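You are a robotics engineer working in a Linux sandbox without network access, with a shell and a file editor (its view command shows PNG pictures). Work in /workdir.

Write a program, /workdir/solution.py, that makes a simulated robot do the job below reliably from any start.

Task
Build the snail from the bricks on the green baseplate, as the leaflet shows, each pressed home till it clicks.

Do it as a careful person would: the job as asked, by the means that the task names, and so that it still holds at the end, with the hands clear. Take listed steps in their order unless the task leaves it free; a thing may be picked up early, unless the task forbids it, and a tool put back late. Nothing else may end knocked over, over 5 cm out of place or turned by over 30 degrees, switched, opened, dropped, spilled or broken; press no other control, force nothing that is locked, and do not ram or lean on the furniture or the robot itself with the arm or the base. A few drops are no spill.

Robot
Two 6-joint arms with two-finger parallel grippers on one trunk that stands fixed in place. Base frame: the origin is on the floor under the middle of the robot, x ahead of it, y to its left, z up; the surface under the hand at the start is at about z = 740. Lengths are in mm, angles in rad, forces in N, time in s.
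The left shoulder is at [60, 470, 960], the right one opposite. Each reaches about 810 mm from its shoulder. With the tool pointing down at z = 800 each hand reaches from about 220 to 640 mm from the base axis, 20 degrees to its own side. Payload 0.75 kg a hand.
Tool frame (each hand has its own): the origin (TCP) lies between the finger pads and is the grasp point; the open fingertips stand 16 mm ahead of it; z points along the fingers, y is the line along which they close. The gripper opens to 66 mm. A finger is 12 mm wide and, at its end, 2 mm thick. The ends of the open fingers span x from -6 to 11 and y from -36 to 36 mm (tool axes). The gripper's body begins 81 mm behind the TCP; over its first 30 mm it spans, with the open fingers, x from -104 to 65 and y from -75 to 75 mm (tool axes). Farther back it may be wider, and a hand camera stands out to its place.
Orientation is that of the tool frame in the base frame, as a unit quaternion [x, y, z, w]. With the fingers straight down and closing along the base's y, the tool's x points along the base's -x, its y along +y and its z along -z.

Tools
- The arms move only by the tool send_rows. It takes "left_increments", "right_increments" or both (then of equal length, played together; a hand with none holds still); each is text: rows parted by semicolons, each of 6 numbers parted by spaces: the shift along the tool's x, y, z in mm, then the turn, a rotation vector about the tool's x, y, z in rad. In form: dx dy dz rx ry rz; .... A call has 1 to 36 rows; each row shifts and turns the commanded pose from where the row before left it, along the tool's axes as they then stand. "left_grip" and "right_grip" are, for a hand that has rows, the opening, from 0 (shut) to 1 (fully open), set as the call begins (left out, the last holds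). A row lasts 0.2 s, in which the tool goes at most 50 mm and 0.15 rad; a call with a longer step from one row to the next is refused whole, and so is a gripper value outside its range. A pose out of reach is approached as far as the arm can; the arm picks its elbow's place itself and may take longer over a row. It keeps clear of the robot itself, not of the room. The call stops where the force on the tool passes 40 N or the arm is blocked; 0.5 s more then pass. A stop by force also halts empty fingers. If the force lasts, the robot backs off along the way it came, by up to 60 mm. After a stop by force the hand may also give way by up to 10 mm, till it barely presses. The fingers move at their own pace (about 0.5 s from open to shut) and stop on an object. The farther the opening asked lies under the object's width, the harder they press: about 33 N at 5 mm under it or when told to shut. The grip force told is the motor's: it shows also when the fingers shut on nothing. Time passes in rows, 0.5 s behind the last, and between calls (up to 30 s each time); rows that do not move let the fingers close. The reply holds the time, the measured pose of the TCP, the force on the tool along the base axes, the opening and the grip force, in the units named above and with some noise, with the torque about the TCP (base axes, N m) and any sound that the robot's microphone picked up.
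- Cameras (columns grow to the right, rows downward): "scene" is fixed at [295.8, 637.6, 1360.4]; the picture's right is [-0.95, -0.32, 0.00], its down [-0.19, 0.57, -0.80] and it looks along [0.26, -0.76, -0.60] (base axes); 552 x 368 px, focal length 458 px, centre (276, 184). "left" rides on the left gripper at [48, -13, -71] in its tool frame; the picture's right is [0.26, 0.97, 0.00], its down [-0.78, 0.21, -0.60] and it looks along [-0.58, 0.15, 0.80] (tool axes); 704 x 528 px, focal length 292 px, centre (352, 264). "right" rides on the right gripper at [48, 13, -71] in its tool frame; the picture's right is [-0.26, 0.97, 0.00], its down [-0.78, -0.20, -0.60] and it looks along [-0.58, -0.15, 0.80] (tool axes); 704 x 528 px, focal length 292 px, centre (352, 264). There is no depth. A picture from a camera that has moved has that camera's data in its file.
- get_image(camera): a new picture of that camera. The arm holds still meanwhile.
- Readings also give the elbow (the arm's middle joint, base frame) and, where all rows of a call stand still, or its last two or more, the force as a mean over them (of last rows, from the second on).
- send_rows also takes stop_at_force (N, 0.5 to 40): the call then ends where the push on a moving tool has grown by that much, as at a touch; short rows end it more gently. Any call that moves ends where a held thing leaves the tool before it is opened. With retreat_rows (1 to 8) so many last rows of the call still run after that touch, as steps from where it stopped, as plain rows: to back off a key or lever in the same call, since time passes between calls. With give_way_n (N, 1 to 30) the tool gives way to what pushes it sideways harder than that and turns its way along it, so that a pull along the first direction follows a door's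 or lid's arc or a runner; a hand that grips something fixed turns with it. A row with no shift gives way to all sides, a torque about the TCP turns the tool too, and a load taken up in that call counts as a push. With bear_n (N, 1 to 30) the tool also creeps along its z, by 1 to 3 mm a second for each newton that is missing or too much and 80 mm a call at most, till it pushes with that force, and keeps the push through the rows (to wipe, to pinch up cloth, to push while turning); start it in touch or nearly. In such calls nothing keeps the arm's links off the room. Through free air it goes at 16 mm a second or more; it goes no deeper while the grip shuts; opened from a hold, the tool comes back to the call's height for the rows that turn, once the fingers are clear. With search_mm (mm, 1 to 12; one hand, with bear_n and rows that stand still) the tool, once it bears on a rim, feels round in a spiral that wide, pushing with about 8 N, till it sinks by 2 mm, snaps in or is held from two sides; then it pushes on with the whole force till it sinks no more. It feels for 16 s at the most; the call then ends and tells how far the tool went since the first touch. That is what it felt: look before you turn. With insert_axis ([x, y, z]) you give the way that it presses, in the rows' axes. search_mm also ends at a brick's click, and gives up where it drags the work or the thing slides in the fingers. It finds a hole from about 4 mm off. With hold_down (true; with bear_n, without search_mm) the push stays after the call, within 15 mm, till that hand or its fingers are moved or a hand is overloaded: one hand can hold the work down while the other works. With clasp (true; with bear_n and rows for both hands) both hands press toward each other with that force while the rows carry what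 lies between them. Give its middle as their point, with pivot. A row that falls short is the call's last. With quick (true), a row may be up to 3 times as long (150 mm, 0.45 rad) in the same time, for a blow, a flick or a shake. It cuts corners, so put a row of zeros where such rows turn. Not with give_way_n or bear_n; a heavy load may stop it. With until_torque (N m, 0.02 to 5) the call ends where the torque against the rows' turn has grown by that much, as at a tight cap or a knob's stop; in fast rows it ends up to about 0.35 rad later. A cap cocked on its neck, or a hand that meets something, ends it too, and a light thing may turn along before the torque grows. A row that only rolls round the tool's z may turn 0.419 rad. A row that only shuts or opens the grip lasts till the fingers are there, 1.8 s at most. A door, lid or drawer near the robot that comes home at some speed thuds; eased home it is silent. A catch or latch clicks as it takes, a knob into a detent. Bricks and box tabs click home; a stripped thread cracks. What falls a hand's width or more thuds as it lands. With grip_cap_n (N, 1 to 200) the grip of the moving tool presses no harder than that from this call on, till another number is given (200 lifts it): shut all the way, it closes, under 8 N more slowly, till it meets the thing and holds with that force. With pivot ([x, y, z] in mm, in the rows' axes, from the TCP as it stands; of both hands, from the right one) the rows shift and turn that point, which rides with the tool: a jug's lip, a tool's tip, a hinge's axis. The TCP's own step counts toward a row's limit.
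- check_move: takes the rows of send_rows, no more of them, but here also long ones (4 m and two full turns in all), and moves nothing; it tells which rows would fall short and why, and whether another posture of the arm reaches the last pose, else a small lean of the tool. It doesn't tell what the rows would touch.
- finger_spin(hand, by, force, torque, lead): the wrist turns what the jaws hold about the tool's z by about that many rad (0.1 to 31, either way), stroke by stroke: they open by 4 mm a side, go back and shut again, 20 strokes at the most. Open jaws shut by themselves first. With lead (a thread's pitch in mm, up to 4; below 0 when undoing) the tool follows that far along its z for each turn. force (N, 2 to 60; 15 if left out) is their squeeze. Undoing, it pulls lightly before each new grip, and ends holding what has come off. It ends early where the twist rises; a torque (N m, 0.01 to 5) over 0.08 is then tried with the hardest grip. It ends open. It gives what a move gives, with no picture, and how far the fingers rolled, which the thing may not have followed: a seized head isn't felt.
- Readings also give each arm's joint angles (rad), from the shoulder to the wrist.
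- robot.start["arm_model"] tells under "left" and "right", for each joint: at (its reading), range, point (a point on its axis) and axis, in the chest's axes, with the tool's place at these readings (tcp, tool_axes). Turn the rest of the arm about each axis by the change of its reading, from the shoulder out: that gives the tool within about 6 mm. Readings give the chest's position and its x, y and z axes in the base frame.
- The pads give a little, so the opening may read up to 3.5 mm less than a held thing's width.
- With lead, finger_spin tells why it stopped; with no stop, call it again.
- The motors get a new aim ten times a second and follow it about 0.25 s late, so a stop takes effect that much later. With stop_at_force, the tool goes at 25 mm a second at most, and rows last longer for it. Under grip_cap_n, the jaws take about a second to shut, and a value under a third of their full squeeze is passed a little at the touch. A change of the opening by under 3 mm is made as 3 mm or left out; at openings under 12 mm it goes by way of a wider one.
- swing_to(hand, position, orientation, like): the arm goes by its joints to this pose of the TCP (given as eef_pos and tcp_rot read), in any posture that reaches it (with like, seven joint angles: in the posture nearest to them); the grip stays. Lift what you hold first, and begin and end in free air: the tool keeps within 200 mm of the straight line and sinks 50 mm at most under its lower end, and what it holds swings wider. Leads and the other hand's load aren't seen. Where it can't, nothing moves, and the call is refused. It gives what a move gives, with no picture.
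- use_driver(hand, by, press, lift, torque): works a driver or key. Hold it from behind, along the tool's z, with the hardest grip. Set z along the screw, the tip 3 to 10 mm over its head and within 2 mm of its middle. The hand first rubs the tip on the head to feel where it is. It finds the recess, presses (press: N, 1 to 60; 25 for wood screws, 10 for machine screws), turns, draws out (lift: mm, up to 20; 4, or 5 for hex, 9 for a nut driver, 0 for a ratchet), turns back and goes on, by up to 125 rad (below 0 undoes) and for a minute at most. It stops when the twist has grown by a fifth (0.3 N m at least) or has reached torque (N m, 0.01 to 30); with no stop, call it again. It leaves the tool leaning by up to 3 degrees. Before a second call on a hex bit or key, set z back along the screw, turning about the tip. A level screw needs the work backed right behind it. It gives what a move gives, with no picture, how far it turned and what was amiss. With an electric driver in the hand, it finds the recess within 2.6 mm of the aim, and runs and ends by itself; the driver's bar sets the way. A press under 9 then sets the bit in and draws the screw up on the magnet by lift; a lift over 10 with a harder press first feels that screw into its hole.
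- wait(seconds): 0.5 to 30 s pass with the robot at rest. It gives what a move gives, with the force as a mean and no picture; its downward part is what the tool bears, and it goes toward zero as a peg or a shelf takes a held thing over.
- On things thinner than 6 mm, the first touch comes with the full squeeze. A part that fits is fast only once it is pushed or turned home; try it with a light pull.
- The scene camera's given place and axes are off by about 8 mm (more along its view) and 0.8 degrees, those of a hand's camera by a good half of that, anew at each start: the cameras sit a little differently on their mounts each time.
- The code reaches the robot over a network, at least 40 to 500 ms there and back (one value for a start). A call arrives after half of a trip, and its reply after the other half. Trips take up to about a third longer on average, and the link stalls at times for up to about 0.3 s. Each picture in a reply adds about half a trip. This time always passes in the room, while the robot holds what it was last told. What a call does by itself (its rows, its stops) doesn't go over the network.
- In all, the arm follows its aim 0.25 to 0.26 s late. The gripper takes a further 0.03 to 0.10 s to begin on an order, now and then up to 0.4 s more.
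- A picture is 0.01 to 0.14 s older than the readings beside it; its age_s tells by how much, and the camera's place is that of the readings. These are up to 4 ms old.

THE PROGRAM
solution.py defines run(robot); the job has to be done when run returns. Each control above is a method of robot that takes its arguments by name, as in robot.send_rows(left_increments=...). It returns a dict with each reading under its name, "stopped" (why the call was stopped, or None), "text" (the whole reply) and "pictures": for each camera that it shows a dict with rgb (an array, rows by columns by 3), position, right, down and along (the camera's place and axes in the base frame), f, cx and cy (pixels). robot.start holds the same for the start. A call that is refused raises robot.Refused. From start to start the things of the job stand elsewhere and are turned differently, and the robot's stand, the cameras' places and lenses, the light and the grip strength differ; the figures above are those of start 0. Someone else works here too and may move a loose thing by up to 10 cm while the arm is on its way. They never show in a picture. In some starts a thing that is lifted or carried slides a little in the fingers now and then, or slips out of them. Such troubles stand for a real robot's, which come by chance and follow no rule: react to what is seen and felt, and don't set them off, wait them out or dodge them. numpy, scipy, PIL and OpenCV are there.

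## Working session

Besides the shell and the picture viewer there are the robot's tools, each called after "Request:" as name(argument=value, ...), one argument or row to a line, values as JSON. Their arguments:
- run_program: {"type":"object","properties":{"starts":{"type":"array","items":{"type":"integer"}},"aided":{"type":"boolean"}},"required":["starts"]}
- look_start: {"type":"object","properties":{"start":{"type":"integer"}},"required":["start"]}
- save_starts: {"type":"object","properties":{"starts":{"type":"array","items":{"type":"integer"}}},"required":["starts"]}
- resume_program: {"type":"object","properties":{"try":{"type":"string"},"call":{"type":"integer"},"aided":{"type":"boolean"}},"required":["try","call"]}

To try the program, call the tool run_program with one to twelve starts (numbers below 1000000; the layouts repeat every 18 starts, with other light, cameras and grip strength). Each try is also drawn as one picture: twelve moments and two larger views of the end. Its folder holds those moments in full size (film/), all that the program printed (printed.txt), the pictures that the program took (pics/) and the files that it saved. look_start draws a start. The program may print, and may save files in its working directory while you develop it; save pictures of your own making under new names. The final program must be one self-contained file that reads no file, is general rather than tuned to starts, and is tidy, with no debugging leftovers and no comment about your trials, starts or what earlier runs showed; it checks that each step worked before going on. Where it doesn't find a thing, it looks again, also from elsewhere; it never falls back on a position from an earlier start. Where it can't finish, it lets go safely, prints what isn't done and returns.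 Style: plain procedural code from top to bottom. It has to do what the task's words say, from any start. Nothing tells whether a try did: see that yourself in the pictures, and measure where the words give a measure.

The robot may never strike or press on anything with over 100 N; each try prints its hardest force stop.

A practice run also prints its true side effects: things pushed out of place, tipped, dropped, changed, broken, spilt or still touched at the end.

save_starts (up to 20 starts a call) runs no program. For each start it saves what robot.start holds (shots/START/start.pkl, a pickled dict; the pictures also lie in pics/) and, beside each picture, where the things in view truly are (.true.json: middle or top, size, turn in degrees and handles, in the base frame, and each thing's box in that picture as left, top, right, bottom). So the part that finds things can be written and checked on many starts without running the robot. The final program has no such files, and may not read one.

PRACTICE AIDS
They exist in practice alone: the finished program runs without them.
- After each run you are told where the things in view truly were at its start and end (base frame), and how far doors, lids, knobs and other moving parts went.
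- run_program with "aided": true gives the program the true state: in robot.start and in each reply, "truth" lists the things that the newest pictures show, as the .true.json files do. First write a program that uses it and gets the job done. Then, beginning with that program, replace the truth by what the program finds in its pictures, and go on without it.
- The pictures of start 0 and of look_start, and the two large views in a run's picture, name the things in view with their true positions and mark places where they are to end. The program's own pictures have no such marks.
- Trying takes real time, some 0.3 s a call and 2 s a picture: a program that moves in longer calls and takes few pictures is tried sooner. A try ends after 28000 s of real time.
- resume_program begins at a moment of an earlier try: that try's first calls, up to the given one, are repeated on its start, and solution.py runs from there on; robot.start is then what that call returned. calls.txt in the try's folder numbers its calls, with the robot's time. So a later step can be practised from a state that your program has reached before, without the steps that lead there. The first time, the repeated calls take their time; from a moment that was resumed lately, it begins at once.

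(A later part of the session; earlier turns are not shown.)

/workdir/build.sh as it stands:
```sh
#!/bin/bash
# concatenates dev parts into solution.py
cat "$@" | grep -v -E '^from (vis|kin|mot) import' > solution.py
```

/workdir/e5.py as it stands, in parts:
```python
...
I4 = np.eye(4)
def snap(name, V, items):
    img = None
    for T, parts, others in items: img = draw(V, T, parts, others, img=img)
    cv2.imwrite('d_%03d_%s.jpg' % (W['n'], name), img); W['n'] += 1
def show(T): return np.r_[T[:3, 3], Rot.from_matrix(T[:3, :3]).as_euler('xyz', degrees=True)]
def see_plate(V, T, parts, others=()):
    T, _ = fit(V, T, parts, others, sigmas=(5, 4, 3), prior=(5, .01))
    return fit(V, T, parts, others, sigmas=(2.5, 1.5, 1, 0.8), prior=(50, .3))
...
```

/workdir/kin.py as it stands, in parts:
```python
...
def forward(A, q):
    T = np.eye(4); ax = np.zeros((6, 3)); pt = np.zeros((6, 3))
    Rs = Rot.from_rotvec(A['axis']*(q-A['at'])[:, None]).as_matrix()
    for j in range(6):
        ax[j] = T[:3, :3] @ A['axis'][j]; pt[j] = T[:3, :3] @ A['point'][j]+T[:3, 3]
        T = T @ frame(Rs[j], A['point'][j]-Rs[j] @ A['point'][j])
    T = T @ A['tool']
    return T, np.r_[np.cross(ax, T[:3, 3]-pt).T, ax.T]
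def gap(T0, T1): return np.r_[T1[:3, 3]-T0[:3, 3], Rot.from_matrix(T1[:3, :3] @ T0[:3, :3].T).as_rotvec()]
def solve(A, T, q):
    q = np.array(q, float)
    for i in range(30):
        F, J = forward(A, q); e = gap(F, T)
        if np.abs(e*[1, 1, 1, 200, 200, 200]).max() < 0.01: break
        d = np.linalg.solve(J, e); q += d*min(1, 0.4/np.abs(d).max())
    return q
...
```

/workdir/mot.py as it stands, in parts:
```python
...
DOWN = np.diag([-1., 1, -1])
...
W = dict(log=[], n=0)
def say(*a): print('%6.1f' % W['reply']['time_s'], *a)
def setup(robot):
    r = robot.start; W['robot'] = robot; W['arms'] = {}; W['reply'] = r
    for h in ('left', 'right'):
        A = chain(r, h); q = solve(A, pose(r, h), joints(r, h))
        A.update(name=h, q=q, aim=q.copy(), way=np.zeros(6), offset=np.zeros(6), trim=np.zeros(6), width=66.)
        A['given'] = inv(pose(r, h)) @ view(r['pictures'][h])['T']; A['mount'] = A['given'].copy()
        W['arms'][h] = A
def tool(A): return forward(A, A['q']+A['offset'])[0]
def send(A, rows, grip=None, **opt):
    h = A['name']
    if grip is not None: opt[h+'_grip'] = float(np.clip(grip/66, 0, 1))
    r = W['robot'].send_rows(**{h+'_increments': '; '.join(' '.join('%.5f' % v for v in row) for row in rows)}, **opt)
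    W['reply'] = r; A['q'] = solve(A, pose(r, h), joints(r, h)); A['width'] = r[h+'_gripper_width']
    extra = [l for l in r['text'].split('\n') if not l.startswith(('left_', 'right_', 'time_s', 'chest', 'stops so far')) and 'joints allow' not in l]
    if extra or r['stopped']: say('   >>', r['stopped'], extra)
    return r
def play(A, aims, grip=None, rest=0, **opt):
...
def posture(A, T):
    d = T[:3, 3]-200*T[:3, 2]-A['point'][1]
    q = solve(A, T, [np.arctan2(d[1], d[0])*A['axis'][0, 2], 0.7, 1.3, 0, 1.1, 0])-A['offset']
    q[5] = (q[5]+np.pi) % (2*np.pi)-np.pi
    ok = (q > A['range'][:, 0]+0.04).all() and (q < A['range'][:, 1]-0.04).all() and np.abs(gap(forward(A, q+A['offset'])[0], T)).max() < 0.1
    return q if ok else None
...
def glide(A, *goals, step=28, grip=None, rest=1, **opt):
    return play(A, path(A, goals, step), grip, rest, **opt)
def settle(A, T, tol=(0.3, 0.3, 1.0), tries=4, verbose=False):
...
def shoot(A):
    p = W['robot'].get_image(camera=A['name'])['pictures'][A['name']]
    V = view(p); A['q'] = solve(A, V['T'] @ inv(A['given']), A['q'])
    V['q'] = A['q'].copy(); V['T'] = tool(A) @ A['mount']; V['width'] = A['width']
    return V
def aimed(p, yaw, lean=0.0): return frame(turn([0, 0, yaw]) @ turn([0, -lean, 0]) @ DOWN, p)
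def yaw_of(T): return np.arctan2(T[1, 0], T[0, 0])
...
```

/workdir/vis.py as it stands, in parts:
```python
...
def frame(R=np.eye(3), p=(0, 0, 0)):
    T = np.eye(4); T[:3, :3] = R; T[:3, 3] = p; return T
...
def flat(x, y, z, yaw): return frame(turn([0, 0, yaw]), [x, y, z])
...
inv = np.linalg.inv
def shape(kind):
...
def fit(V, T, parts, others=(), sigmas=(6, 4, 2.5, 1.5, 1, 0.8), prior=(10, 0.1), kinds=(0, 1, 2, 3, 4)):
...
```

```bash
cd /workdir && head -8 runs/009_start1/printed.txt | cut -c1-200; python - <<'E'
import pickle
st=pickle.load(open('shots/1/start.pkl','rb'))
print(st['text'][:1500]); print(st['arm_model']['right'])
E
```

```text
   6.1 same [469.1, -149.8, 829.6] [-2.4 -9.8 -5.4 -1.4  4.3 -2.1] [ -2.5 -11.7  -2.5  -1.6   1.5  -2.6]
   8.4 same [469.5, -150.0, 829.6] [-4.4 -9.8 -5.4 -0.4  4.3 -2.1] [-3.9 -9.5 -6.7  0.3  5.6 -1.9]
  10.7 same [469.1, -149.4, 829.1] [-2.4 -8.8 -7.4 -1.4  6.3  1.9] [-1.7 -7.3 -8.9 -2.1  7.4  1.2]
  13.0 same [467.8, -149.5, 827.9] [-0.4 -8.8 -1.4 -0.4  2.3 -0.1] [-1.  -7.8 -3.7 -0.2  4.9 -1.6]
  15.3 same [469.5, -148.6, 830.4] [ -0.4  -6.8 -14.4  -3.4  11.3   1.9] [ -1.   -6.4 -15.3  -2.1  13.   -0.9]
  20.3 slow [470.0, -150.0, 829.1] [-2.4 -6.8 -8.4 -3.4  6.3 -2.1] [-3.  -7.7 -8.2 -4.   4.9 -2.2]
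  25.1 slow [470.2, -149.5, 829.4] [-4.4 -8.8 -8.4 -1.4  4.3 -2.1] [-3.3 -7.7 -9.2 -1.6  4.2 -3.4]
  30.0 slow [471.1, -149.4, 829.5] [ -2.4  -4.8 -14.4  -6.4   6.3  -2.1] [ -2.7  -5.5 -13.8  -5.9   6.   -1.2]
time_s: 0.0
left_eef_pos: [338.5, 103.7, 997.6]
left_tcp_rot: [0.0, 1.0, 0.005, -0.003]
left_wrist_force: [-0.6, -0.1, 0.1]
left_torque: [-0.02, -0.04, -0.02]
left_gripper_width: 66.1
left_grasp_force: 0.1
left_joint angles: [0.92, 0.368, 0.0, 1.272, 0.0, 1.513, 0.92]
left_elbow: [159.0, 340.0, 1218.0]
right_eef_pos: [406.9, -229.3, 997.3]
right_tcp_rot: [-0.001, 1.0, -0.004, -0.004]
right_wrist_force: [-0.2, -0.6, 0.4]
right_torque: [0.03, -0.01, 0.01]
right_gripper_width: 66.1
right_grasp_force: 0.1
right_joint angles: [0.607, 0.234, 0.0, 1.475, 0.0, 1.445, 0.604]
right_elbow: [164.9, -397.1, 1238.0]
chest position: [-0.1, 0.2, 960.0]
chest axes: [[1.0, 0.0, 0.0], [0.0, 1.0, 0.0], [0.0, 0.0, 1.0]]
{'at': [0.60668, 0.233, 0.0, 1.47515, -0.00017, 1.44443, 0.60371], 'range': [[-3.05433, 3.05433], [-1.81514, 1.22173], [0.0, 0.0], [0.03491, 3.10669], [-3.05433, 3.05433], [-1.8326, 2.19911], [-3.05433, 3.05433]], 'point': [[60.0, -470.0, -48.1], [60.0, -470.0, 0.0], [60.0, -470.0, 0.0], [164.5, -397.5, 278.1], [327.3, -284.5, 250.7], [408.7, -228.0, 237.0], [407.7, -228.7, 132.3]], 'axis': [[0.0, 0.0, 1.0], [-0.5702, 0.8215, 0.0], [0.0, 0.0, 0.0], [-0.5702, 0.8215, 0.0], [0.8138, 0.5648, -0.137], [-0.5702, 0.8215, -0.0002], [-0.009, -0.0065, -0.9999]], 'slides': [False, False, False, False, False, False, False], 'tcp': [406.9, -229.3, 37.3], 'tool_axes': [[-1.0, -0.0023, 0.0083], [-0.0023, 1.0, -0.0064], [-0.0082, -0.0065, -0.9999]]}
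```

```bash
cd /workdir && python - <<'E'
s=open('mot.py').read()
s=s.replace("def say(*a): print('%6.1f' % W['reply']['time_s'], *a)","def say(*a): print('%6.1f' % W['reply']['time_s'], *a, file=open('out.txt', 'a'))")
s=s.replace("if extra or r['stopped']: say('   >>', r['stopped'], extra)","if extra or r['stopped']: say('   >>', extra)")
open('mot.py','w').write(s)
s=open('e5.py').read()
a=s.index('    jobs =')
head=s[:a]
body='''    say('CALIBRATED')
    def rel(tag):
        nonlocal P, H
        V = shoot(A); Bh = V['T'] @ inv(A['mount']) @ H
        P, d = see_plate(V, P, parts, [(S, Bh)])
        Bh, e = fit(V, Bh, [(S, I4)], sigmas=(5, 4, 2.5, 1.5, 1, .8), prior=(3, .05)); H = inv(tool(A)) @ Bh
        say(tag, 'rel', show(inv(P @ L) @ Bh), 'plate', show(P)[[0, 1, 2, 5]], 'hand', show(inv(frame(DOWN)) @ H)[:3], '%.2f %.2f' % (d['conf'].mean(), e['conf'].mean()), W['reply']['right_wrist_force'])
        return show(inv(P @ L) @ Bh)
    def bear(n, **opt):
        r = send(A, [np.zeros(6)]*4, bear_n=n, insert_axis=list(-tool(A)[2, :3]), **opt)
        A['aim'] = A['q'].copy(); A['way'][:] = 0
    jobs = [('red two-by-three brick', '2x3', (501, -395), -40, 0, [(2.2, 0), (0, 2.2), (1.6, 0), (0, 1.6), (1.1, 0), (0, 1.1), (.6, 0), (0, 0), (0, 0)], {}),
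            ('yellow two-by-two brick', '2x2', (354, -172), 48, 0, [(1.5, 1.5), (1, 0)], dict(search_mm=4))]
    for name, kind, near, x, layer, offs, opt in jobs:
        t = min([t for t in truth if t['name'] == name], key=lambda t: np.hypot(*(np.array(t['centre'][:2])-near)))
        S = shape(kind); B = flat(*t['centre'][:2], 740, np.radians(t['yaw']))
        yaw = min([yaw_of(B)+k*np.pi for k in range(-2, 3)], key=lambda y: abs(y-0.7)); B = flat(*B[:3, 3], yaw)
        up = tool(A); up[2, 3] = max(up[2, 3], 850)
        glide(A, up, aimed(B[:3, 3]+[0, 0, 110], yaw), aimed(B[:3, 3]+[0, 0, 60], yaw), grip=66)
        V = shoot(A); B, d = fit(V, B+np.outer([5, 4, 0, 0], [0, 0, 0, 1]), [(S, I4)], sigmas=(12, 8, 6, 4, 2.5, 1.5, 1, .8), prior=(5, .01)); say('brick', show(B), t['centre'], t['yaw'], d['conf'].mean())
        snap('brick', V, [(B, [(S, I4)], ())])
        G_ = aimed(B[:3, 3]+[0, 0, 25], yaw_of(B))
        glide(A, G_, step=8, grip=52); say('at grasp', gap(tool(A), G_))
        before = inv(tool(A)) @ B
        play(A, [], grip=0, rest=4); say('width', A['width'], W['reply']['right_grasp_force'], gap(tool(A), G_))
        L = flat(x, 0, 6.4+19.2*layer, 0); H = before.copy(); H[1, 3] = 0
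        goal = lambda dz: P @ flat(off[0], off[1], dz, 0) @ L @ inv(H)
        up = tool(A); up[2, 3] += 100; off = (0, 0)
        glide(A, up, goal(80), goal(30)); rel('high')
        for off in offs:
            glide(A, goal(25), goal(9), step=8)
            settle(A, goal(9), tries=2); rel('hover %s' % (off,))
            if opt: bear(18, **opt); e = rel('search')
            else:
                bear(3); e = rel('  3N')
                bear(9); e = rel('  9N')
                if e[2] < 3.8: bear(18); e = rel('  18N')
            if e[2] < 1: break
        play(A, [], grip=38, rest=3); say('open', A['width'])
        up = tool(A); up[2, 3] += 50; glide(A, up, step=12); say('up', gap(tool(A), up))
        V = shoot(A); P, d = see_plate(V, P, parts, [(S, P @ L)])
        Bh, e = fit(V, P @ L, [(S, I4)], sigmas=(5, 4, 2.5, 1.5, 1, .8), prior=(3, .05)); say('result', show(inv(P @ L) @ Bh), show(P))
        parts.append((S, L))
'''
open('e7.py','w').write(head+body)
E
./build.sh vis.py kin.py mot.py e7.py; python -c "import solution"
```

```text
(no output)
```

Request:
run_program(
  starts=[1],
  aided=true,
)

```text
start 1: the program ran to its end; ended at 250 s after 116 calls; force stops 0; side effects: none; picture: runs/010_start1/film.png
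truly, at the start (base frame, mm): green base plate middle [467.0, -149.0, 745.0], turned 89.0 degrees; yellow two-by-two sloped brick middle [342.0, -320.0, 752.0], turned -16.0 degrees; yellow two-by-four brick middle [430.0, 50.0, 752.0], turned -180.0 degrees; yellow two-by-four brick middle [610.0, -422.0, 752.0], turned 105.0 degrees; red two-by-three brick middle [513.0, 121.0, 752.0], turned -82.0 degrees; red two-by-three brick middle [501.0, -395.0, 752.0], turned 80.0 degrees; yellow two-by-two brick middle [354.0, -172.0, 752.0], turned -29.0 degrees; red two-by-two brick middle [372.0, 129.0, 752.0], turned -12.0 degrees; white two-by-two brick middle [481.0, -472.0, 752.0], turned -92.0 degrees; blue two-by-two brick middle [371.0, -91.0, 752.0], turned -164.0 degrees; yellow two-by-three brick middle [575.0, -312.0, 752.0], turned 86.0 degrees; red two-by-two sloped brick middle [501.0, 6.0, 752.0], turned 18.0 degrees; blue two-by-two brick middle [388.0, 197.0, 752.0], turned 80.0 degrees; blue two-by-two sloped brick middle [565.0, -191.0, 752.0], turned 34.0 degrees; blue two-by-two building plate middle [347.0, -388.0, 745.0], turned -43.0 degrees; yellow two-by-two building plate middle [564.0, -22.0, 745.0], turned -89.0 degrees
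truly, at the end (base frame, mm): green base plate middle [469.0, -161.0, 745.0], turned 89.0 degrees; yellow two-by-four brick middle [430.0, 50.0, 752.0], turned -180.0 degrees; yellow two-by-four brick middle [610.0, -422.0, 752.0], turned 105.0 degrees; red two-by-three brick middle [513.0, 121.0, 752.0], turned -82.0 degrees; red two-by-three brick middle [470.0, -198.0, 762.0], turned 88.0 degrees; yellow two-by-two brick middle [467.0, -104.0, 762.0], turned 85.0 degrees; red two-by-two brick middle [372.0, 129.0, 752.0], turned -12.0 degrees; white two-by-two brick middle [481.0, -472.0, 752.0], turned -92.0 degrees; blue two-by-two brick middle [371.0, -91.0, 752.0], turned -164.0 degrees; yellow two-by-three brick middle [575.0, -312.0, 752.0], turned 86.0 degrees; red two-by-two sloped brick middle [501.0, 6.0, 752.0], turned 18.0 degrees; blue two-by-two brick middle [388.0, 197.0, 752.0], turned 80.0 degrees; blue two-by-two sloped brick middle [565.0, -191.0, 752.0], turned 34.0 degrees; blue two-by-two building plate middle [347.0, -388.0, 745.0], turned -43.0 degrees; yellow two-by-two building plate middle [564.0, -22.0, 745.0], turned -89.0 degrees; black round brick middle [355.0, -20.0, 752.0], turned -96.0 degrees
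```

```bash
cd /workdir && sed -n '/CALIBRATED/,$p' $(ls -d runs/* | tail -1)/out.txt | cut -c1-400
```

```text
  37.0 CALIBRATED
  43.8 brick [ 507.94 -391.93  742.31   -0.09   -0.06   79.78] [501.0, -395.0, 752.0] 80.0 0.9632955504884969
  46.9 at grasp [-1.31 -3.45 -1.53 -0.01  0.01  0.  ]
  49.0 width 30.8 22.9 [-2.   -3.85 -1.45 -0.01  0.01  0.  ]
  53.0 high rel [-0.47  0.83 30.65 -0.34 -0.35 -0.33] plate [ 472.82 -145.05  741.65   89.48] hand [ -5.26   0.43 -26.33] 0.94 0.91 [0.4, 0.9, 2.0]
  60.6 hover (2.2, 0) rel [ 3.47  0.72  9.32  0.05  0.37 -0.07] plate [ 472.68 -145.01  741.4    89.47] hand [ -5.35   0.52 -26.22] 0.95 0.87 [-1.6, -0.4, 3.1]
  63.7   3N rel [ 3.79  0.47  4.45 -0.14  0.25 -0.07] plate [ 473.1  -144.88  741.63   89.51] hand [ -5.38   0.53 -26.14] 0.95 0.87 [0.9, -0.4, 10.2]
  66.7   9N rel [3.71 0.58 4.54 0.13 0.32 0.01] plate [ 473.23 -144.73  741.56   89.51] hand [ -5.45   0.66 -26.04] 0.95 0.85 [-3.3, -2.6, 11.9]
  74.7 hover (0, 2.2) rel [1.91 3.67 4.57 0.26 0.29 0.77] plate [ 471.53 -144.96  741.57   88.65] hand [ -5.44   0.58 -25.51] 0.95 0.87 [1.3, -1.2, 2.5]
  77.7   3N rel [ 1.98  3.55  4.48 -0.05  0.23  0.66] plate [ 471.53 -144.86  741.61   88.65] hand [ -5.38   0.46 -25.57] 0.95 0.86 [-1.6, -1.5, 6.6]
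  80.7   9N rel [ 2.01  3.52  4.39 -0.41  0.03  0.55] plate [ 472.63 -144.39  741.28   88.67] hand [ -5.4    0.44 -25.51] 0.95 0.87 [-1.6, -1.2, 13.2]
  88.4 hover (1.6, 0) rel [ 2.03  2.96  9.01 -0.22  0.08  0.21] plate [ 473.59 -143.25  741.52   88.58] hand [ -5.45   0.41 -25.35] 0.95 0.87 [1.5, 1.2, 1.6]
  91.4   3N rel [ 2.44  2.81  4.39 -0.3   0.    0.33] plate [ 473.71 -143.32  741.63   88.57] hand [ -5.45   0.42 -25.32] 0.95 0.86 [1.4, -0.2, 9.4]
  94.3   9N rel [ 2.36  2.77  4.49 -0.55  0.21  0.2 ] plate [ 473.79 -143.21  741.59   88.58] hand [ -5.58   0.39 -25.2 ] 0.95 0.88 [-0.3, -1.0, 12.6]
  99.9 hover (0, 1.6) rel [ 0.71  3.71  9.09  0.18  0.18 -0.38] plate [ 475.24 -142.16  741.43   88.6 ] hand [ -5.7    0.44 -24.96] 0.95 0.86 [1.8, 1.1, 1.9]
 103.1   3N rel [ 1.74  2.68  4.48 -0.22  0.03 -0.32] plate [ 475.23 -142.45  741.53   88.62] hand [ -5.66   0.35 -25.02] 0.95 0.89 [-0.2, -0.5, 6.9]
 106.0   9N rel [ 1.77  2.66  4.44 -0.27  0.2  -0.41] plate [ 475.44 -141.86  741.44   88.61] hand [ -5.72   0.4  -24.98] 0.95 0.87 [-0.1, -2.2, 12.6]
 114.0 hover (1.1, 0) rel [ 0.9   2.29  9.79 -0.32  0.12 -0.27] plate [ 477.39 -140.86  741.58   88.63] hand [ -5.79   0.36 -24.82] 0.95 0.87 [-3.0, -1.8, 0.8]
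 117.0   3N rel [ 1.1   2.2   4.47 -0.32  0.07 -0.25] plate [ 477.5  -141.04  741.54   88.62] hand [ -5.76   0.33 -24.83] 0.94 0.88 [1.9, -0.8, 5.6]
 120.0   9N rel [ 1.14  2.18  4.4  -0.35  0.19 -0.21] plate [ 477.82 -140.63  741.58   88.62] hand [ -5.81   0.36 -24.81] 0.95 0.88 [-2.1, -2.0, 12.2]
 127.9 hover (0, 1.1) rel [ 1.2   0.72 11.57 -0.35  0.39  0.04] plate [ 477.72 -140.69  741.61   88.45] hand [ -5.95   0.28 -24.62] 0.94 0.89 [0.2, -0.3, 0.6]
 130.9   3N rel [ 1.31  0.9   4.41 -0.39  0.23  0.03] plate [ 477.71 -140.67  741.29   88.46] hand [ -5.9    0.26 -24.56] 0.95 0.88 [-1.3, -2.3, 8.3]
 133.8   9N rel [ 1.35  0.89  4.41 -0.39  0.24  0.04] plate [ 477.97 -140.56  741.36   88.46] hand [ -5.91   0.28 -24.55] 0.95 0.87 [-2.8, -2.8, 10.9]
 141.9 hover (0.6, 0) rel [ 3.24  0.55  9.36 -0.22  0.57  0.12] plate [ 477.75 -140.64  741.52   88.29] hand [ -6.19   0.29 -24.24] 0.95 0.87 [-1.4, -1.1, 1.0]
 144.8   3N rel [ 3.73  0.41  4.48 -0.16  0.26  0.24] plate [ 477.82 -140.55  741.4    88.27] hand [ -6.03   0.29 -24.3 ] 0.94 0.89 [-0.2, -0.5, 8.8]
 147.7   9N rel [ 3.78  0.35  4.42 -0.13  0.23  0.31] plate [ 478.09 -140.25  741.39   88.28] hand [ -6.05   0.32 -24.28] 0.94 0.88 [-0.3, -1.1, 10.5]
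 155.6 hover (0, 0) rel [ 5.37 -4.17  9.53 -0.28 -0.21 -0.07] plate [ 474.72 -143.12  741.67   87.9 ] hand [ -6.1    0.39 -24.15] 0.94 0.87 [1.3, 0.3, 2.6]
 158.5   3N rel [ 5.48 -4.13  4.58 -0.35 -0.04  0.01] plate [ 474.99 -142.69  741.57   87.92] hand [ -6.13   0.36 -24.17] 0.94 0.88 [-1.3, -1.2, 8.9]
 161.6   9N rel [ 5.52 -4.22  4.4  -0.12 -0.04  0.05] plate [ 475.42 -142.54  741.41   87.92] hand [ -6.16   0.44 -24.08] 0.94 0.88 [0.2, -0.5, 10.3]
 169.3 hover (0, 0) rel [ 3.63 -3.96 10.46  0.33 -0.03  0.49] plate [ 471.41 -144.6   741.76   87.46] hand [ -6.24   0.58 -23.83] 0.94 0.88 [-0.8, -0.7, 2.3]
 172.2   3N rel [ 3.81 -3.92  4.46  0.28  0.01  0.43] plate [ 471.46 -144.81  741.75   87.47] hand [ -6.29   0.58 -23.74] 0.94 0.89 [-0.4, -0.4, 5.7]
 175.2   9N rel [ 3.84 -3.92  4.46  0.28  0.    0.52] plate [ 471.88 -144.41  741.68   87.46] hand [ -6.31   0.63 -23.72] 0.94 0.88 [-2.6, -2.4, 11.7]
 178.2 open 37.6
 180.4 up [ 4.3   1.95 15.05  0.01 -0.02  0.  ]
 180.4 result [ 3.01 -1.79  4.69  0.41  0.27 -0.81] [ 472.3  -144.29  741.45   -0.13    0.33   87.46]
 187.8 brick [ 360.14 -168.23  741.73   -0.09   -0.01  -28.43] [354.0, -172.0, 752.0] -29.0 0.9218768506762367
 190.7 at grasp [ 1.95  0.46  9.03  0.   -0.01  0.01]
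 192.8 width 30.8 22.8 [ 0.62 -0.32  9.01 -0.   -0.01  0.  ]
 199.0 high rel [-2.44  4.11 16.89  0.8   0.94 -0.21] plate [ 471.75 -144.05  741.52   87.48] hand [  1.15   0.68 -15.64] 0.86 0.90 [0.9, 1.3, 1.2]
 206.6 hover (1.5, 1.5) rel [ 1.95  1.58  8.99 -0.34 -0.21 -0.03] plate [ 472.14 -143.74  741.56   87.48] hand [  1.2    0.58 -15.52] 0.88 0.88 [-1.6, -3.1, 0.7]
 220.9    >> ['the right tool went since the first touch: [2.6, -9.0, -0.3]']
 220.9 search rel [-5.24  2.35  6.73 -1.03 -4.02 -0.26] plate [ 475.79 -146.19  742.5    87.31] hand [  1.     0.58 -15.38] 0.46 0.87 [8.3, 4.9, 10.3]
 228.8 hover (1, 0) rel [-0.12 -2.32 13.19 -1.38 -3.54  0.44] plate [ 474.38 -143.98  742.45   86.57] hand [  0.88   0.7  -14.31] 0.40 0.83 [-0.4, 0.0, 2.8]
 243.9    >> ['the right tool went since the first touch: [1.7, -8.8, -1.1]']
 243.9 search rel [-7.82 -2.53  4.64 -0.25 -0.32 -1.87] plate [ 478.31 -143.09  741.33   88.13] hand [  1.25   0.64 -13.81] 0.72 0.88 [9.8, 5.7, 10.0]
 246.7 open 37.6
 248.9 up [10.74  0.68 16.45  0.03 -0.03 -0.01]
 248.9 result [-0.51  3.61  5.68 -1.04 -0.81 -2.47] [ 474.87 -141.28  741.45    0.      0.27   89.02]
```

```bash
cd /workdir && cat > e6.py <<'E'
import pickle
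def run(robot):
    np.set_printoptions(precision=1, suppress=True, linewidth=250)
    setup(robot); A = W['arms']['right']; log = []
    T = aimed([470, -150, 830], np.pi/2)
    glide(A, T); q1 = posture(A, T)
    az = np.arctan2(320, 410); rad = np.array([np.cos(az), np.sin(az), 0]); tan = np.array([-np.sin(az), np.cos(az), 0]); B = np.array([rad, tan, [0, 0, 1]])
    def shift(d, rest=0):
        C = forward(A, A['aim'])[0]; C[:3, 3] += d
        play(A, [solve(A, C, A['aim'])], rest=rest)
        return B @ (np.array(W['reply']['right_eef_pos'])-T[:3, 3])
    for name, d, n in (('tan+', tan*.3, 20), ('tan-', -tan*.3, 25), ('rad+', rad*.4, 30), ('rad-', -rad*.4, 40), ('still', 0*rad, 10), ('down', np.array([0, 0, -1.]), 25), ('up', np.array([0, 0, 1.]), 30)):
        P = np.array([shift(d) for k in range(n)])
        say(name); say(P[:, 0]); say(P[:, 1]); say(P[:, 2])
    r = robot.check_move(right_increments='0 0 1 0 0 0'); say(r)
E
./build.sh vis.py kin.py mot.py e6.py
```

```text
(no output)
```

Request:
run_program(
  starts=[1],
  aided=true,
)

```text
start 1: the program ran to its end; ended at 234 s after 182 calls; force stops 0; side effects: none; picture: runs/011_start1/film.png
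truly, at the start (base frame, mm): green base plate middle [467.0, -149.0, 745.0], turned 89.0 degrees; yellow two-by-two sloped brick middle [342.0, -320.0, 752.0], turned -16.0 degrees; yellow two-by-four brick middle [430.0, 50.0, 752.0], turned -180.0 degrees; yellow two-by-four brick middle [610.0, -422.0, 752.0], turned 105.0 degrees; red two-by-three brick middle [513.0, 121.0, 752.0], turned -82.0 degrees; red two-by-three brick middle [501.0, -395.0, 752.0], turned 80.0 degrees; yellow two-by-two brick middle [354.0, -172.0, 752.0], turned -29.0 degrees; red two-by-two brick middle [372.0, 129.0, 752.0], turned -12.0 degrees; white two-by-two brick middle [481.0, -472.0, 752.0], turned -92.0 degrees; blue two-by-two brick middle [371.0, -91.0, 752.0], turned -164.0 degrees; yellow two-by-three brick middle [575.0, -312.0, 752.0], turned 86.0 degrees; red two-by-two sloped brick middle [501.0, 6.0, 752.0], turned 18.0 degrees; blue two-by-two brick middle [388.0, 197.0, 752.0], turned 80.0 degrees; blue two-by-two sloped brick middle [565.0, -191.0, 752.0], turned 34.0 degrees; blue two-by-two building plate middle [347.0, -388.0, 745.0], turned -43.0 degrees; yellow two-by-two building plate middle [564.0, -22.0, 745.0], turned -89.0 degrees
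truly, at the end (base frame, mm): green base plate middle [467.0, -149.0, 745.0], turned 89.0 degrees; yellow two-by-four brick middle [430.0, 50.0, 752.0], turned -180.0 degrees; yellow two-by-four brick middle [610.0, -422.0, 752.0], turned 105.0 degrees; red two-by-three brick middle [513.0, 121.0, 752.0], turned -82.0 degrees; red two-by-three brick middle [501.0, -395.0, 752.0], turned 80.0 degrees; yellow two-by-two brick middle [354.0, -172.0, 752.0], turned -29.0 degrees; red two-by-two brick middle [372.0, 129.0, 752.0], turned -12.0 degrees; white two-by-two brick middle [481.0, -472.0, 752.0], turned -92.0 degrees; blue two-by-two brick middle [371.0, -91.0, 752.0], turned -164.0 degrees; yellow two-by-three brick middle [575.0, -312.0, 752.0], turned 86.0 degrees; red two-by-two sloped brick middle [501.0, 6.0, 752.0], turned 18.0 degrees; blue two-by-two brick middle [388.0, 197.0, 752.0], turned 80.0 degrees; blue two-by-two sloped brick middle [565.0, -191.0, 752.0], turned 34.0 degrees; yellow two-by-two building plate middle [564.0, -22.0, 745.0], turned -89.0 degrees; black round brick middle [355.0, -20.0, 752.0], turned -96.0 degrees; black round brick middle [440.0, -13.0, 752.0], turned 171.0 degrees
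```

```bash
cd /workdir && cat $(ls -d runs/* | tail -1)/out.txt | cut -c1-700 | sed 's/  */ /g'
```

```text
 29.3 tan+
 29.3 [1.3 1.5 1.7 1.7 1.9 2.2 2.3 2.3 2.2 2.4 2.4 2.4 2.4 2.4 2.4 2.5 2.4 2.3 2.1 2. ]
 29.3 [0.5 1. 1. 1.2 1.3 1.4 1.9 2. 2.1 2.2 2.9 3.4 3.6 3.9 4.1 4.2 4.6 5.2 5.3 5.4]
 29.3 [ 0.1 -0.2 -0.3 -0.4 -0.4 -0.1 -0.2 -0.4 -0.7 -0.6 -0.7 -0.8 -0.9 -0.9 -1. -1.2 -1.3 -1.3 -1.5 -1.6]
 61.3 tan-
 61.3 [2. 1.9 1.8 1.8 1.8 1.9 1.8 1.8 1.7 1.6 1.6 1.6 1.8 1.8 1.7 1.7 2. 2.2 2.3 2.4 2.4 2.6 2.5 2.3 2.5]
 61.3 [5.4 5.5 5.6 5.6 5.6 5.5 5.4 5.3 5.4 5.3 5.3 5.2 4.1 4.1 4. 3.8 3.1 3. 2.9 2.9 2.8 2.2 2.1 1.4 1.2]
 61.3 [-1.7 -2. -2.1 -2.2 -2.2 -2.3 -2.4 -2.5 -2.6 -2.7 -2.8 -2.8 -2.9 -2.9 -3. -3. -2.8 -2.7 -2.7 -2.7 -2.7 -2.8 -2.9 -2.9 -2.9]
 99.6 rad+
 99.6 [ 2.6 2.6 2.9 3.2 3.3 5.2 5.3 5.7 6. 6.3 6.4 6.3 7.6 7.7 8. 8. 8.2 8.9 9. 9.2 10.1 10.2 10.3 10.3 12. 12.2 12.4 12.7 12.8 13.2]
 99.6 [ 1.2 1.1 1. 1. 0.8 0.6 0.6 0.8 0.7 0.7 0.5 0.6 0.8 0.8 0.8 0.8 0.7 0.4 0.3 0.3 0.4 0.3 0.2 0.2 0. 0. -0. -0. 0. -0. ]
 99.6 [-2.8 -2.9 -2.8 -2.7 -2.6 -0.1 -0.1 0.6 0.9 1. 1.2 0.4 0.6 0.7 0.7 0.7 0.8 0.9 0.6 0.5 0. 0. 0. 0.4 0.9 1. 0.1 0.3 0.4 0.6]
 150.4 rad-
 150.4 [13.4 13.5 13.4 13.4 13.3 12.8 11.5 11.3 11.2 10.4 10.2 8.7 8.5 8.4 7.2 6.8 5.5 5.4 5. 4.6 4.5 3.8 3.7 2.4 2.2 2.2 1.7 1.5 1.3 1.2 -0.7 -0.6 -1.7 -2.1 -3.1 -3.2 -3.2 -3.3 -3.5 -3.7]
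 150.4 [-0.1 0. -0.1 -0.1 -0.1 -0.1 -0.2 -0.2 0. -0.1 -0.2 -0.2 -0.2 -0.2 -0.3 -0.2 -0.4 -0.4 -0.4 -0.4 -0.4 -0.2 -0.2 -0.2 -0.2 -0.2 -0.2 -0.2 -0.1 -0.1 -0.1 -0.1 -0.1 -0. 0. 0.1 0.1 0.2 0.2 0.3]
 150.4 [ 0.7 0.7 0.5 0.3 0.1 -0.4 -1.9 -2.3 -2.5 -3.4 -3.7 -5.4 -5.6 -6.3 -7.2 -8.3 -9.3 -9.4 -9.6 -9.7 -9.7 -10.3 -10.3 -11.7 -11.7 -11.6 -12.1 -12.5 -12.4 -12.4 -14.1 -13.9 -15.1 -15.2 -16.9 -16.7 -16.6 -16.4 -16.4 -16.2]
 163.0 still
 163.0 [-4. -4. -4. -4.1 -4.2 -4.1 -4.1 -4.1 -4.1 -4. ]
 163.0 [0.3 0.4 0.4 0.4 0.3 0.4 0.4 0.6 0.6 0.7]
 163.0 [-16.2 -16.1 -15.9 -15.7 -15.4 -15.2 -15. -14.8 -14.6 -14.4]
 195.3 down
 195.3 [-3.8 -3.4 -3.3 -3.3 -3.1 -2.8 -1.7 -1.7 -1.3 -1.2 -1.2 -1.2 -0.9 -0.6 -0.3 -0.1 0.2 0.7 0.6 0.7 1. 0.7 1.2 1.1 0.9]
 195.3 [0.6 0.5 0.4 0.6 0.5 0.4 0.3 0.3 0.3 0.3 0.2 0.1 0.2 0.2 0.2 0.2 0.5 0.4 0.5 0.4 0.3 0.3 0.6 0.4 0.5]
 195.3 [-14.2 -14.1 -14. -14. -13.9 -13.8 -14.1 -14.2 -14.3 -14.5 -14.8 -15. -15.2 -15.6 -15.8 -16. -16.2 -16.4 -16.7 -17. -17.6 -18.5 -19.5 -21.1 -21.5]
 233.6 up
 233.6 [ 0.4 0.2 0.2 -0.2 -0.6 -0.6 -1.6 -1.5 -1.5 -1.4 -1.7 -1.6 -1.8 -2.1 -2.1 -2.4 -2.6 -3.4 -3.6 -4.2 -4.2 -5. -5.2 -4.7 -4.7 -5.2 -5.1 -5.3 -5.6 -6. ]
 233.6 [0.5 0.5 0.5 0.7 0.4 0.4 0.5 0.5 0.5 0.5 0.4 0.4 0.6 0.6 0.7 0.6 0.5 0.6 0.6 0.3 0.3 0.4 0.4 0.5 0.5 0.5 0.5 0.6 0.4 0.5]
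 233.6 [-22.1 -22.4 -22.5 -22.6 -22.7 -22.7 -22.6 -22.4 -22.3 -21.5 -21.3 -21. -20.7 -20.5 -20.4 -20.3 -20.4 -20. -19.7 -19.5 -19.1 -18.7 -18.2 -17.7 -17.2 -16.8 -16.3 -15.8 -15.3 -14.7]
 233.6 {'stopped': None, 'text': 'every row is in reach', 'every row is in reach': '', 'truth': [{'name': 'green base plate', 'centre': [467.0, -149.0, 745.0], 'size': [192.0, 96.0, 11.0], 'yaw': 89.0, 'tilt': 0, 'foot_top_z': [740.0, 751.0]}, {'name': 'yellow two-by-two sloped brick', 'centre': [342.0, -320.0, 752.0], 'size': [32.0, 32.0, 23.0], 'yaw': -16.0, 'tilt': 0, 'foot_top_z': [740.0, 763.0]}, {'name': 'yellow two-by-four brick', 'centre': [430.0, 50.0, 752.0], 'size': [64.0, 32.0, 23.0], 'yaw': -180.0, 'tilt': 0, 'foot_top_z': [740.0, 763.0]}, {'name': 'yellow two-by-four brick', 'centre': [610.0, -422.0, 752.0], 'size': [64.0, 32.0, 23.0], 'yaw': 105.0, 'tilt': 0, 'foot_top_z': [74
```

```bash
cd /workdir && cat > e6.py <<'E'
import pickle
def run(robot):
    np.set_printoptions(precision=1, suppress=True, linewidth=250)
    setup(robot); A = W['arms']['right']; log = []
    T = aimed([470, -150, 830], np.pi/2)
    glide(A, T); q1 = posture(A, T)
    az = np.arctan2(320, 410); rad = np.array([np.cos(az), np.sin(az), 0]); tan = np.array([-np.sin(az), np.cos(az), 0]); B = np.array([rad, tan, [0, 0, 1]])
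    def shift(d, rest=0):
        play(A, [A['aim']+d], rest=rest); r = dict(W['reply']); r.pop('truth', None); log.append((A['aim'].copy(), A['q'].copy(), r))
        return B @ (np.array(W['reply']['right_eef_pos'])-T[:3, 3])
    E = np.eye(6)/1000
    for name, d, n in (('pitch+', E[4], 24), ('pitch-', -E[4], 32), ('roll+', E[3], 20), ('roll-', -E[3], 25), ('elbow+', E[2], 20), ('elbow-', -E[2], 30), ('sh+', 2*E[1], 15), ('sh-', -2*E[1], 30), ('w+', E[0], 15), ('w-', -E[0], 20), ('y+', 2*E[5], 10), ('y-', -2*E[5], 15)):
        P = np.array([shift(d) for k in range(n)])
        say(name); say(P[:, 0]); say(P[:, 1]); say(P[:, 2])
    pickle.dump((A, log), open('log.pkl', 'wb'))
E
./build.sh vis.py kin.py mot.py e6.py
```

```text
(no output)
```

Request:
run_program(
  starts=[1],
)

```text
start 1: the program ran to its end; ended at 332 s after 257 calls; force stops 0; side effects: none; picture: runs/012_start1/film.png
truly, at the start (base frame, mm): green base plate middle [467.0, -149.0, 745.0], turned 89.0 degrees; yellow two-by-two sloped brick middle [342.0, -320.0, 752.0], turned -16.0 degrees; yellow two-by-four brick middle [430.0, 50.0, 752.0], turned -180.0 degrees; yellow two-by-four brick middle [610.0, -422.0, 752.0], turned 105.0 degrees; red two-by-three brick middle [513.0, 121.0, 752.0], turned -82.0 degrees; red two-by-three brick middle [501.0, -395.0, 752.0], turned 80.0 degrees; yellow two-by-two brick middle [354.0, -172.0, 752.0], turned -29.0 degrees; red two-by-two brick middle [372.0, 129.0, 752.0], turned -12.0 degrees; white two-by-two brick middle [481.0, -472.0, 752.0], turned -92.0 degrees; blue two-by-two brick middle [371.0, -91.0, 752.0], turned -164.0 degrees; yellow two-by-three brick middle [575.0, -312.0, 752.0], turned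 86.0 degrees; red two-by-two sloped brick middle [501.0, 6.0, 752.0], turned 18.0 degrees; blue two-by-two brick middle [388.0, 197.0, 752.0], turned 80.0 degrees; blue two-by-two sloped brick middle [565.0, -191.0, 752.0], turned 34.0 degrees; blue two-by-two building plate middle [347.0, -388.0, 745.0], turned -43.0 degrees; yellow two-by-two building plate middle [564.0, -22.0, 745.0], turned -89.0 degrees
truly, at the end (base frame, mm): green base plate middle [467.0, -149.0, 745.0], turned 89.0 degrees; yellow two-by-four brick middle [430.0, 50.0, 752.0], turned -180.0 degrees; yellow two-by-four brick middle [610.0, -422.0, 752.0], turned 105.0 degrees; red two-by-three brick middle [513.0, 121.0, 752.0], turned -82.0 degrees; red two-by-three brick middle [501.0, -395.0, 752.0], turned 80.0 degrees; yellow two-by-two brick middle [354.0, -172.0, 752.0], turned -29.0 degrees; red two-by-two brick middle [372.0, 129.0, 752.0], turned -12.0 degrees; white two-by-two brick middle [481.0, -472.0, 752.0], turned -92.0 degrees; blue two-by-two brick middle [371.0, -91.0, 752.0], turned -164.0 degrees; yellow two-by-three brick middle [575.0, -312.0, 752.0], turned 86.0 degrees; red two-by-two sloped brick middle [501.0, 6.0, 752.0], turned 18.0 degrees; blue two-by-two brick middle [388.0, 197.0, 752.0], turned 80.0 degrees; blue two-by-two sloped brick middle [565.0, -191.0, 752.0], turned 34.0 degrees; yellow two-by-two building plate middle [564.0, -22.0, 745.0], turned -89.0 degrees; black round brick middle [355.0, -20.0, 752.0], turned -96.0 degrees; black round brick middle [440.0, -13.0, 752.0], turned 171.0 degrees
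```

```bash
cd /workdir && cat > x3.py <<'E'
import pickle,sys,numpy as np
from kin import *
import matplotlib; matplotlib.use('Agg')
E
python x3.py; cat $(ls -d runs/* | tail -1)/out.txt | cut -c7-700 | sed 's/  */ /g' | head -32
```

```text
 pitch+
 [ 0.2 0.4 0.9 1.1 1.1 1.6 1.7 1.7 1.7 1.7 1.6 1.4 0.3 0.3 0.3 0. 0. -0.2 -0.3 -0.9 -1.1 -3.3 -3.2 -3.1]
 [0.4 0.4 0.5 0.6 0.6 1.8 1.8 1.8 1.8 1.8 1.9 2. 1.8 2. 2. 2. 2.1 2.2 2.2 2.2 2.3 2.6 2.7 2.7]
 [ 0.4 0.4 0.3 0.3 0.2 0.7 0.7 0.6 0.5 0.3 0.1 -0.1 -0.3 -0.3 -0.4 -0.6 -0.9 -1.1 -1.2 -1.8 -2.1 -2.2 -2.1 -2.1]
 pitch-
 [-2.6 -2.4 -2.3 -2.2 -1.3 -1.9 -2. -2. -1.8 -1.7 -1.6 -1.4 -1. -0.6 -0.6 -0.5 -0.4 -0.3 -0.2 0.5 1.1 1.3 1.4 1.6 1.7 2.2 2.2 2.3 2.4 2.5 2.7 3.5]
 [2.3 2.4 2.3 2.2 2.3 2.3 2.3 2.3 2.3 2.2 2.2 2.2 2.1 2. 2. 2. 2.1 2.1 2. 2.1 1.1 1.2 1.3 1.3 1.2 1.3 1.3 1.4 1.3 1.3 1.3 1.2]
 [-1.4 -1.3 -1.2 -1.2 -1.8 -2.6 -2.9 -2.9 -2.9 -2.8 -2.8 -2.7 -2.7 -2.6 -2.7 -2.7 -2.6 -2.7 -2.7 -2.3 -2.3 -2.4 -2.5 -2.5 -2.5 -2.4 -2.5 -2.5 -2.5 -2.5 -2.5 -4.5]
 roll+
 [3.3 3.3 3.3 3.3 3.2 2.6 2.6 2.7 2.7 2.8 2.9 2.9 2.9 3. 3. 3.1 3.1 3.2 3.2 3.4]
 [1.2 1.3 1.3 1.3 1.4 2.2 2.2 2.1 2.1 2.1 2.2 2.3 2.3 3.8 3.8 3.8 3.8 3.7 3.7 3.8]
 [-4.8 -4.9 -4.9 -4.9 -5. -4.9 -4.9 -4.9 -4.9 -4.9 -4.9 -4.8 -4.9 -4.6 -4.6 -4.6 -4.6 -4.6 -4.6 -4.6]
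 roll-
 [3.4 3.5 3.7 3.5 3.5 3.4 3.4 3.5 3.5 3.5 3.6 3.5 3.4 3.4 3.5 3.4 3.3 3. 2.9 2.9 3. 3.1 3.1 3.3 3.3]
 [3.9 3.9 3.9 3.9 3.8 3.8 3.8 3.8 3.9 3.7 3.5 2.6 2.6 2.6 2.5 2.4 2.4 1.6 1.6 1.6 1.6 1.7 0.5 0.5 0.5]
 [-4.5 -4.4 -4.4 -4.5 -4.6 -4.7 -4.8 -4.7 -4.7 -4.7 -4.8 -5.1 -5.2 -5.2 -5.2 -5.2 -5.3 -5.2 -5.3 -5.3 -5.2 -5.1 -5.2 -5.1 -5. ]
 elbow+
 [ 3.3 3.2 3.1 3. 2.1 2.3 2.3 2. 1.3 0.5 0.3 -0.7 -0.6 -0.7 -0.8 -1.7 -1.8 -1.9 -2.9 -3.7]
 [0.5 0.5 0.5 0.6 0.1 0.1 0.1 0.2 0.2 0.5 0.5 0.9 1. 0.9 1. 0.9 0.9 0.8 0.8 0.8]
 [ -5. -5.1 -5.2 -5.3 -5.2 -5.2 -5.2 -5.4 -6.1 -7.5 -7.7 -7.7 -7.6 -7.7 -7.8 -9.1 -9.2 -9.3 -11.1 -11.7]
 elbow-
 [-3.8 -3.8 -3.8 -3.6 -3.4 -3.1 -1.6 -1.3 -0.3 -0.1 0.1 0.1 0.2 0.6 0.8 1. 1.9 2.2 2.3 2.8 4.1 4.6 4.6 4.7 4.8 4.8 5. 5.1 6. 6.2]
 [0.8 0.8 0.8 0.8 0.7 0.3 0.5 0.5 0.5 0.5 0.4 0.4 0.5 0.3 0.2 0.2 0.2 0.2 0.1 0.1 0.1 0.2 0.2 0.1 0.1 0. 0. 0.1 0.1 0.1]
 [-11.8 -11.8 -11.8 -11.6 -11.4 -11.1 -9. -8.8 -7.7 -7.5 -7.4 -7.4 -7.4 -7.2 -7. -6.8 -5.2 -5. -5. -4.6 -3.8 -3.8 -3.9 -3.8 -3.7 -3.6 -3.5 -3.4 -2.6 -2.4]
 sh+
 [6.3 6.4 6.5 7.1 7.3 7.3 6.6 6.7 6.8 7.1 7.1 7. 6.4 5.4 5.1]
 [ 0.1 0.1 0. 0. 0. -0. 0.2 0.3 0. -0.1 -0.1 -0.1 -0.4 -0.1 -0.3]
 [-2.2 -2.1 -2.1 -2.3 -2.6 -2.7 -3.1 -3.3 -3.7 -4.4 -4.9 -5.1 -5.7 -8.1 -9.1]
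 sh-
 [5. 4.8 4.6 4.7 4.8 5.1 5.4 5.6 5.4 5.3 5.2 5.2 5.2 5. 5. 5.3 5.4 5.5 5.7 5.7 5.7 5.7 5.8 5.7 5.8 6.4 6.4 7.1 6.9 7. ]
 [-0.6 -0.6 -0.6 -0.3 -0.1 -0.2 -0.2 -0.2 -0.2 -0.2 -0.2 -0.2 -0.2 -0.3 -0.2 -0.3 -0.3 0. 0.1 0.1 0.2 0.5 0.6 0.6 0.6 0.5 0.5 0.6 0.4 0.4]
 [ -9.9 -10. -9.5 -9.5 -9.1 -8.3 -8.8 -9. -9.1 -9. -9.7 -9.7 -9.6 -9.4 -8.5 -8.1 -8. -7.6 -7.3 -7. -6.7 -8. -7.7 -7.4 -6.9 -5.2 -4.6 -2.5 -2. -1.8]Traceback (most recent call last):
  File "/workdir/x3.py", line 3, in <module>
    import matplotlib; matplotlib.use('Agg')
    ^^^^^^^^^^^^^^^^^
ModuleNotFoundError: No module named 'matplotlib'
```

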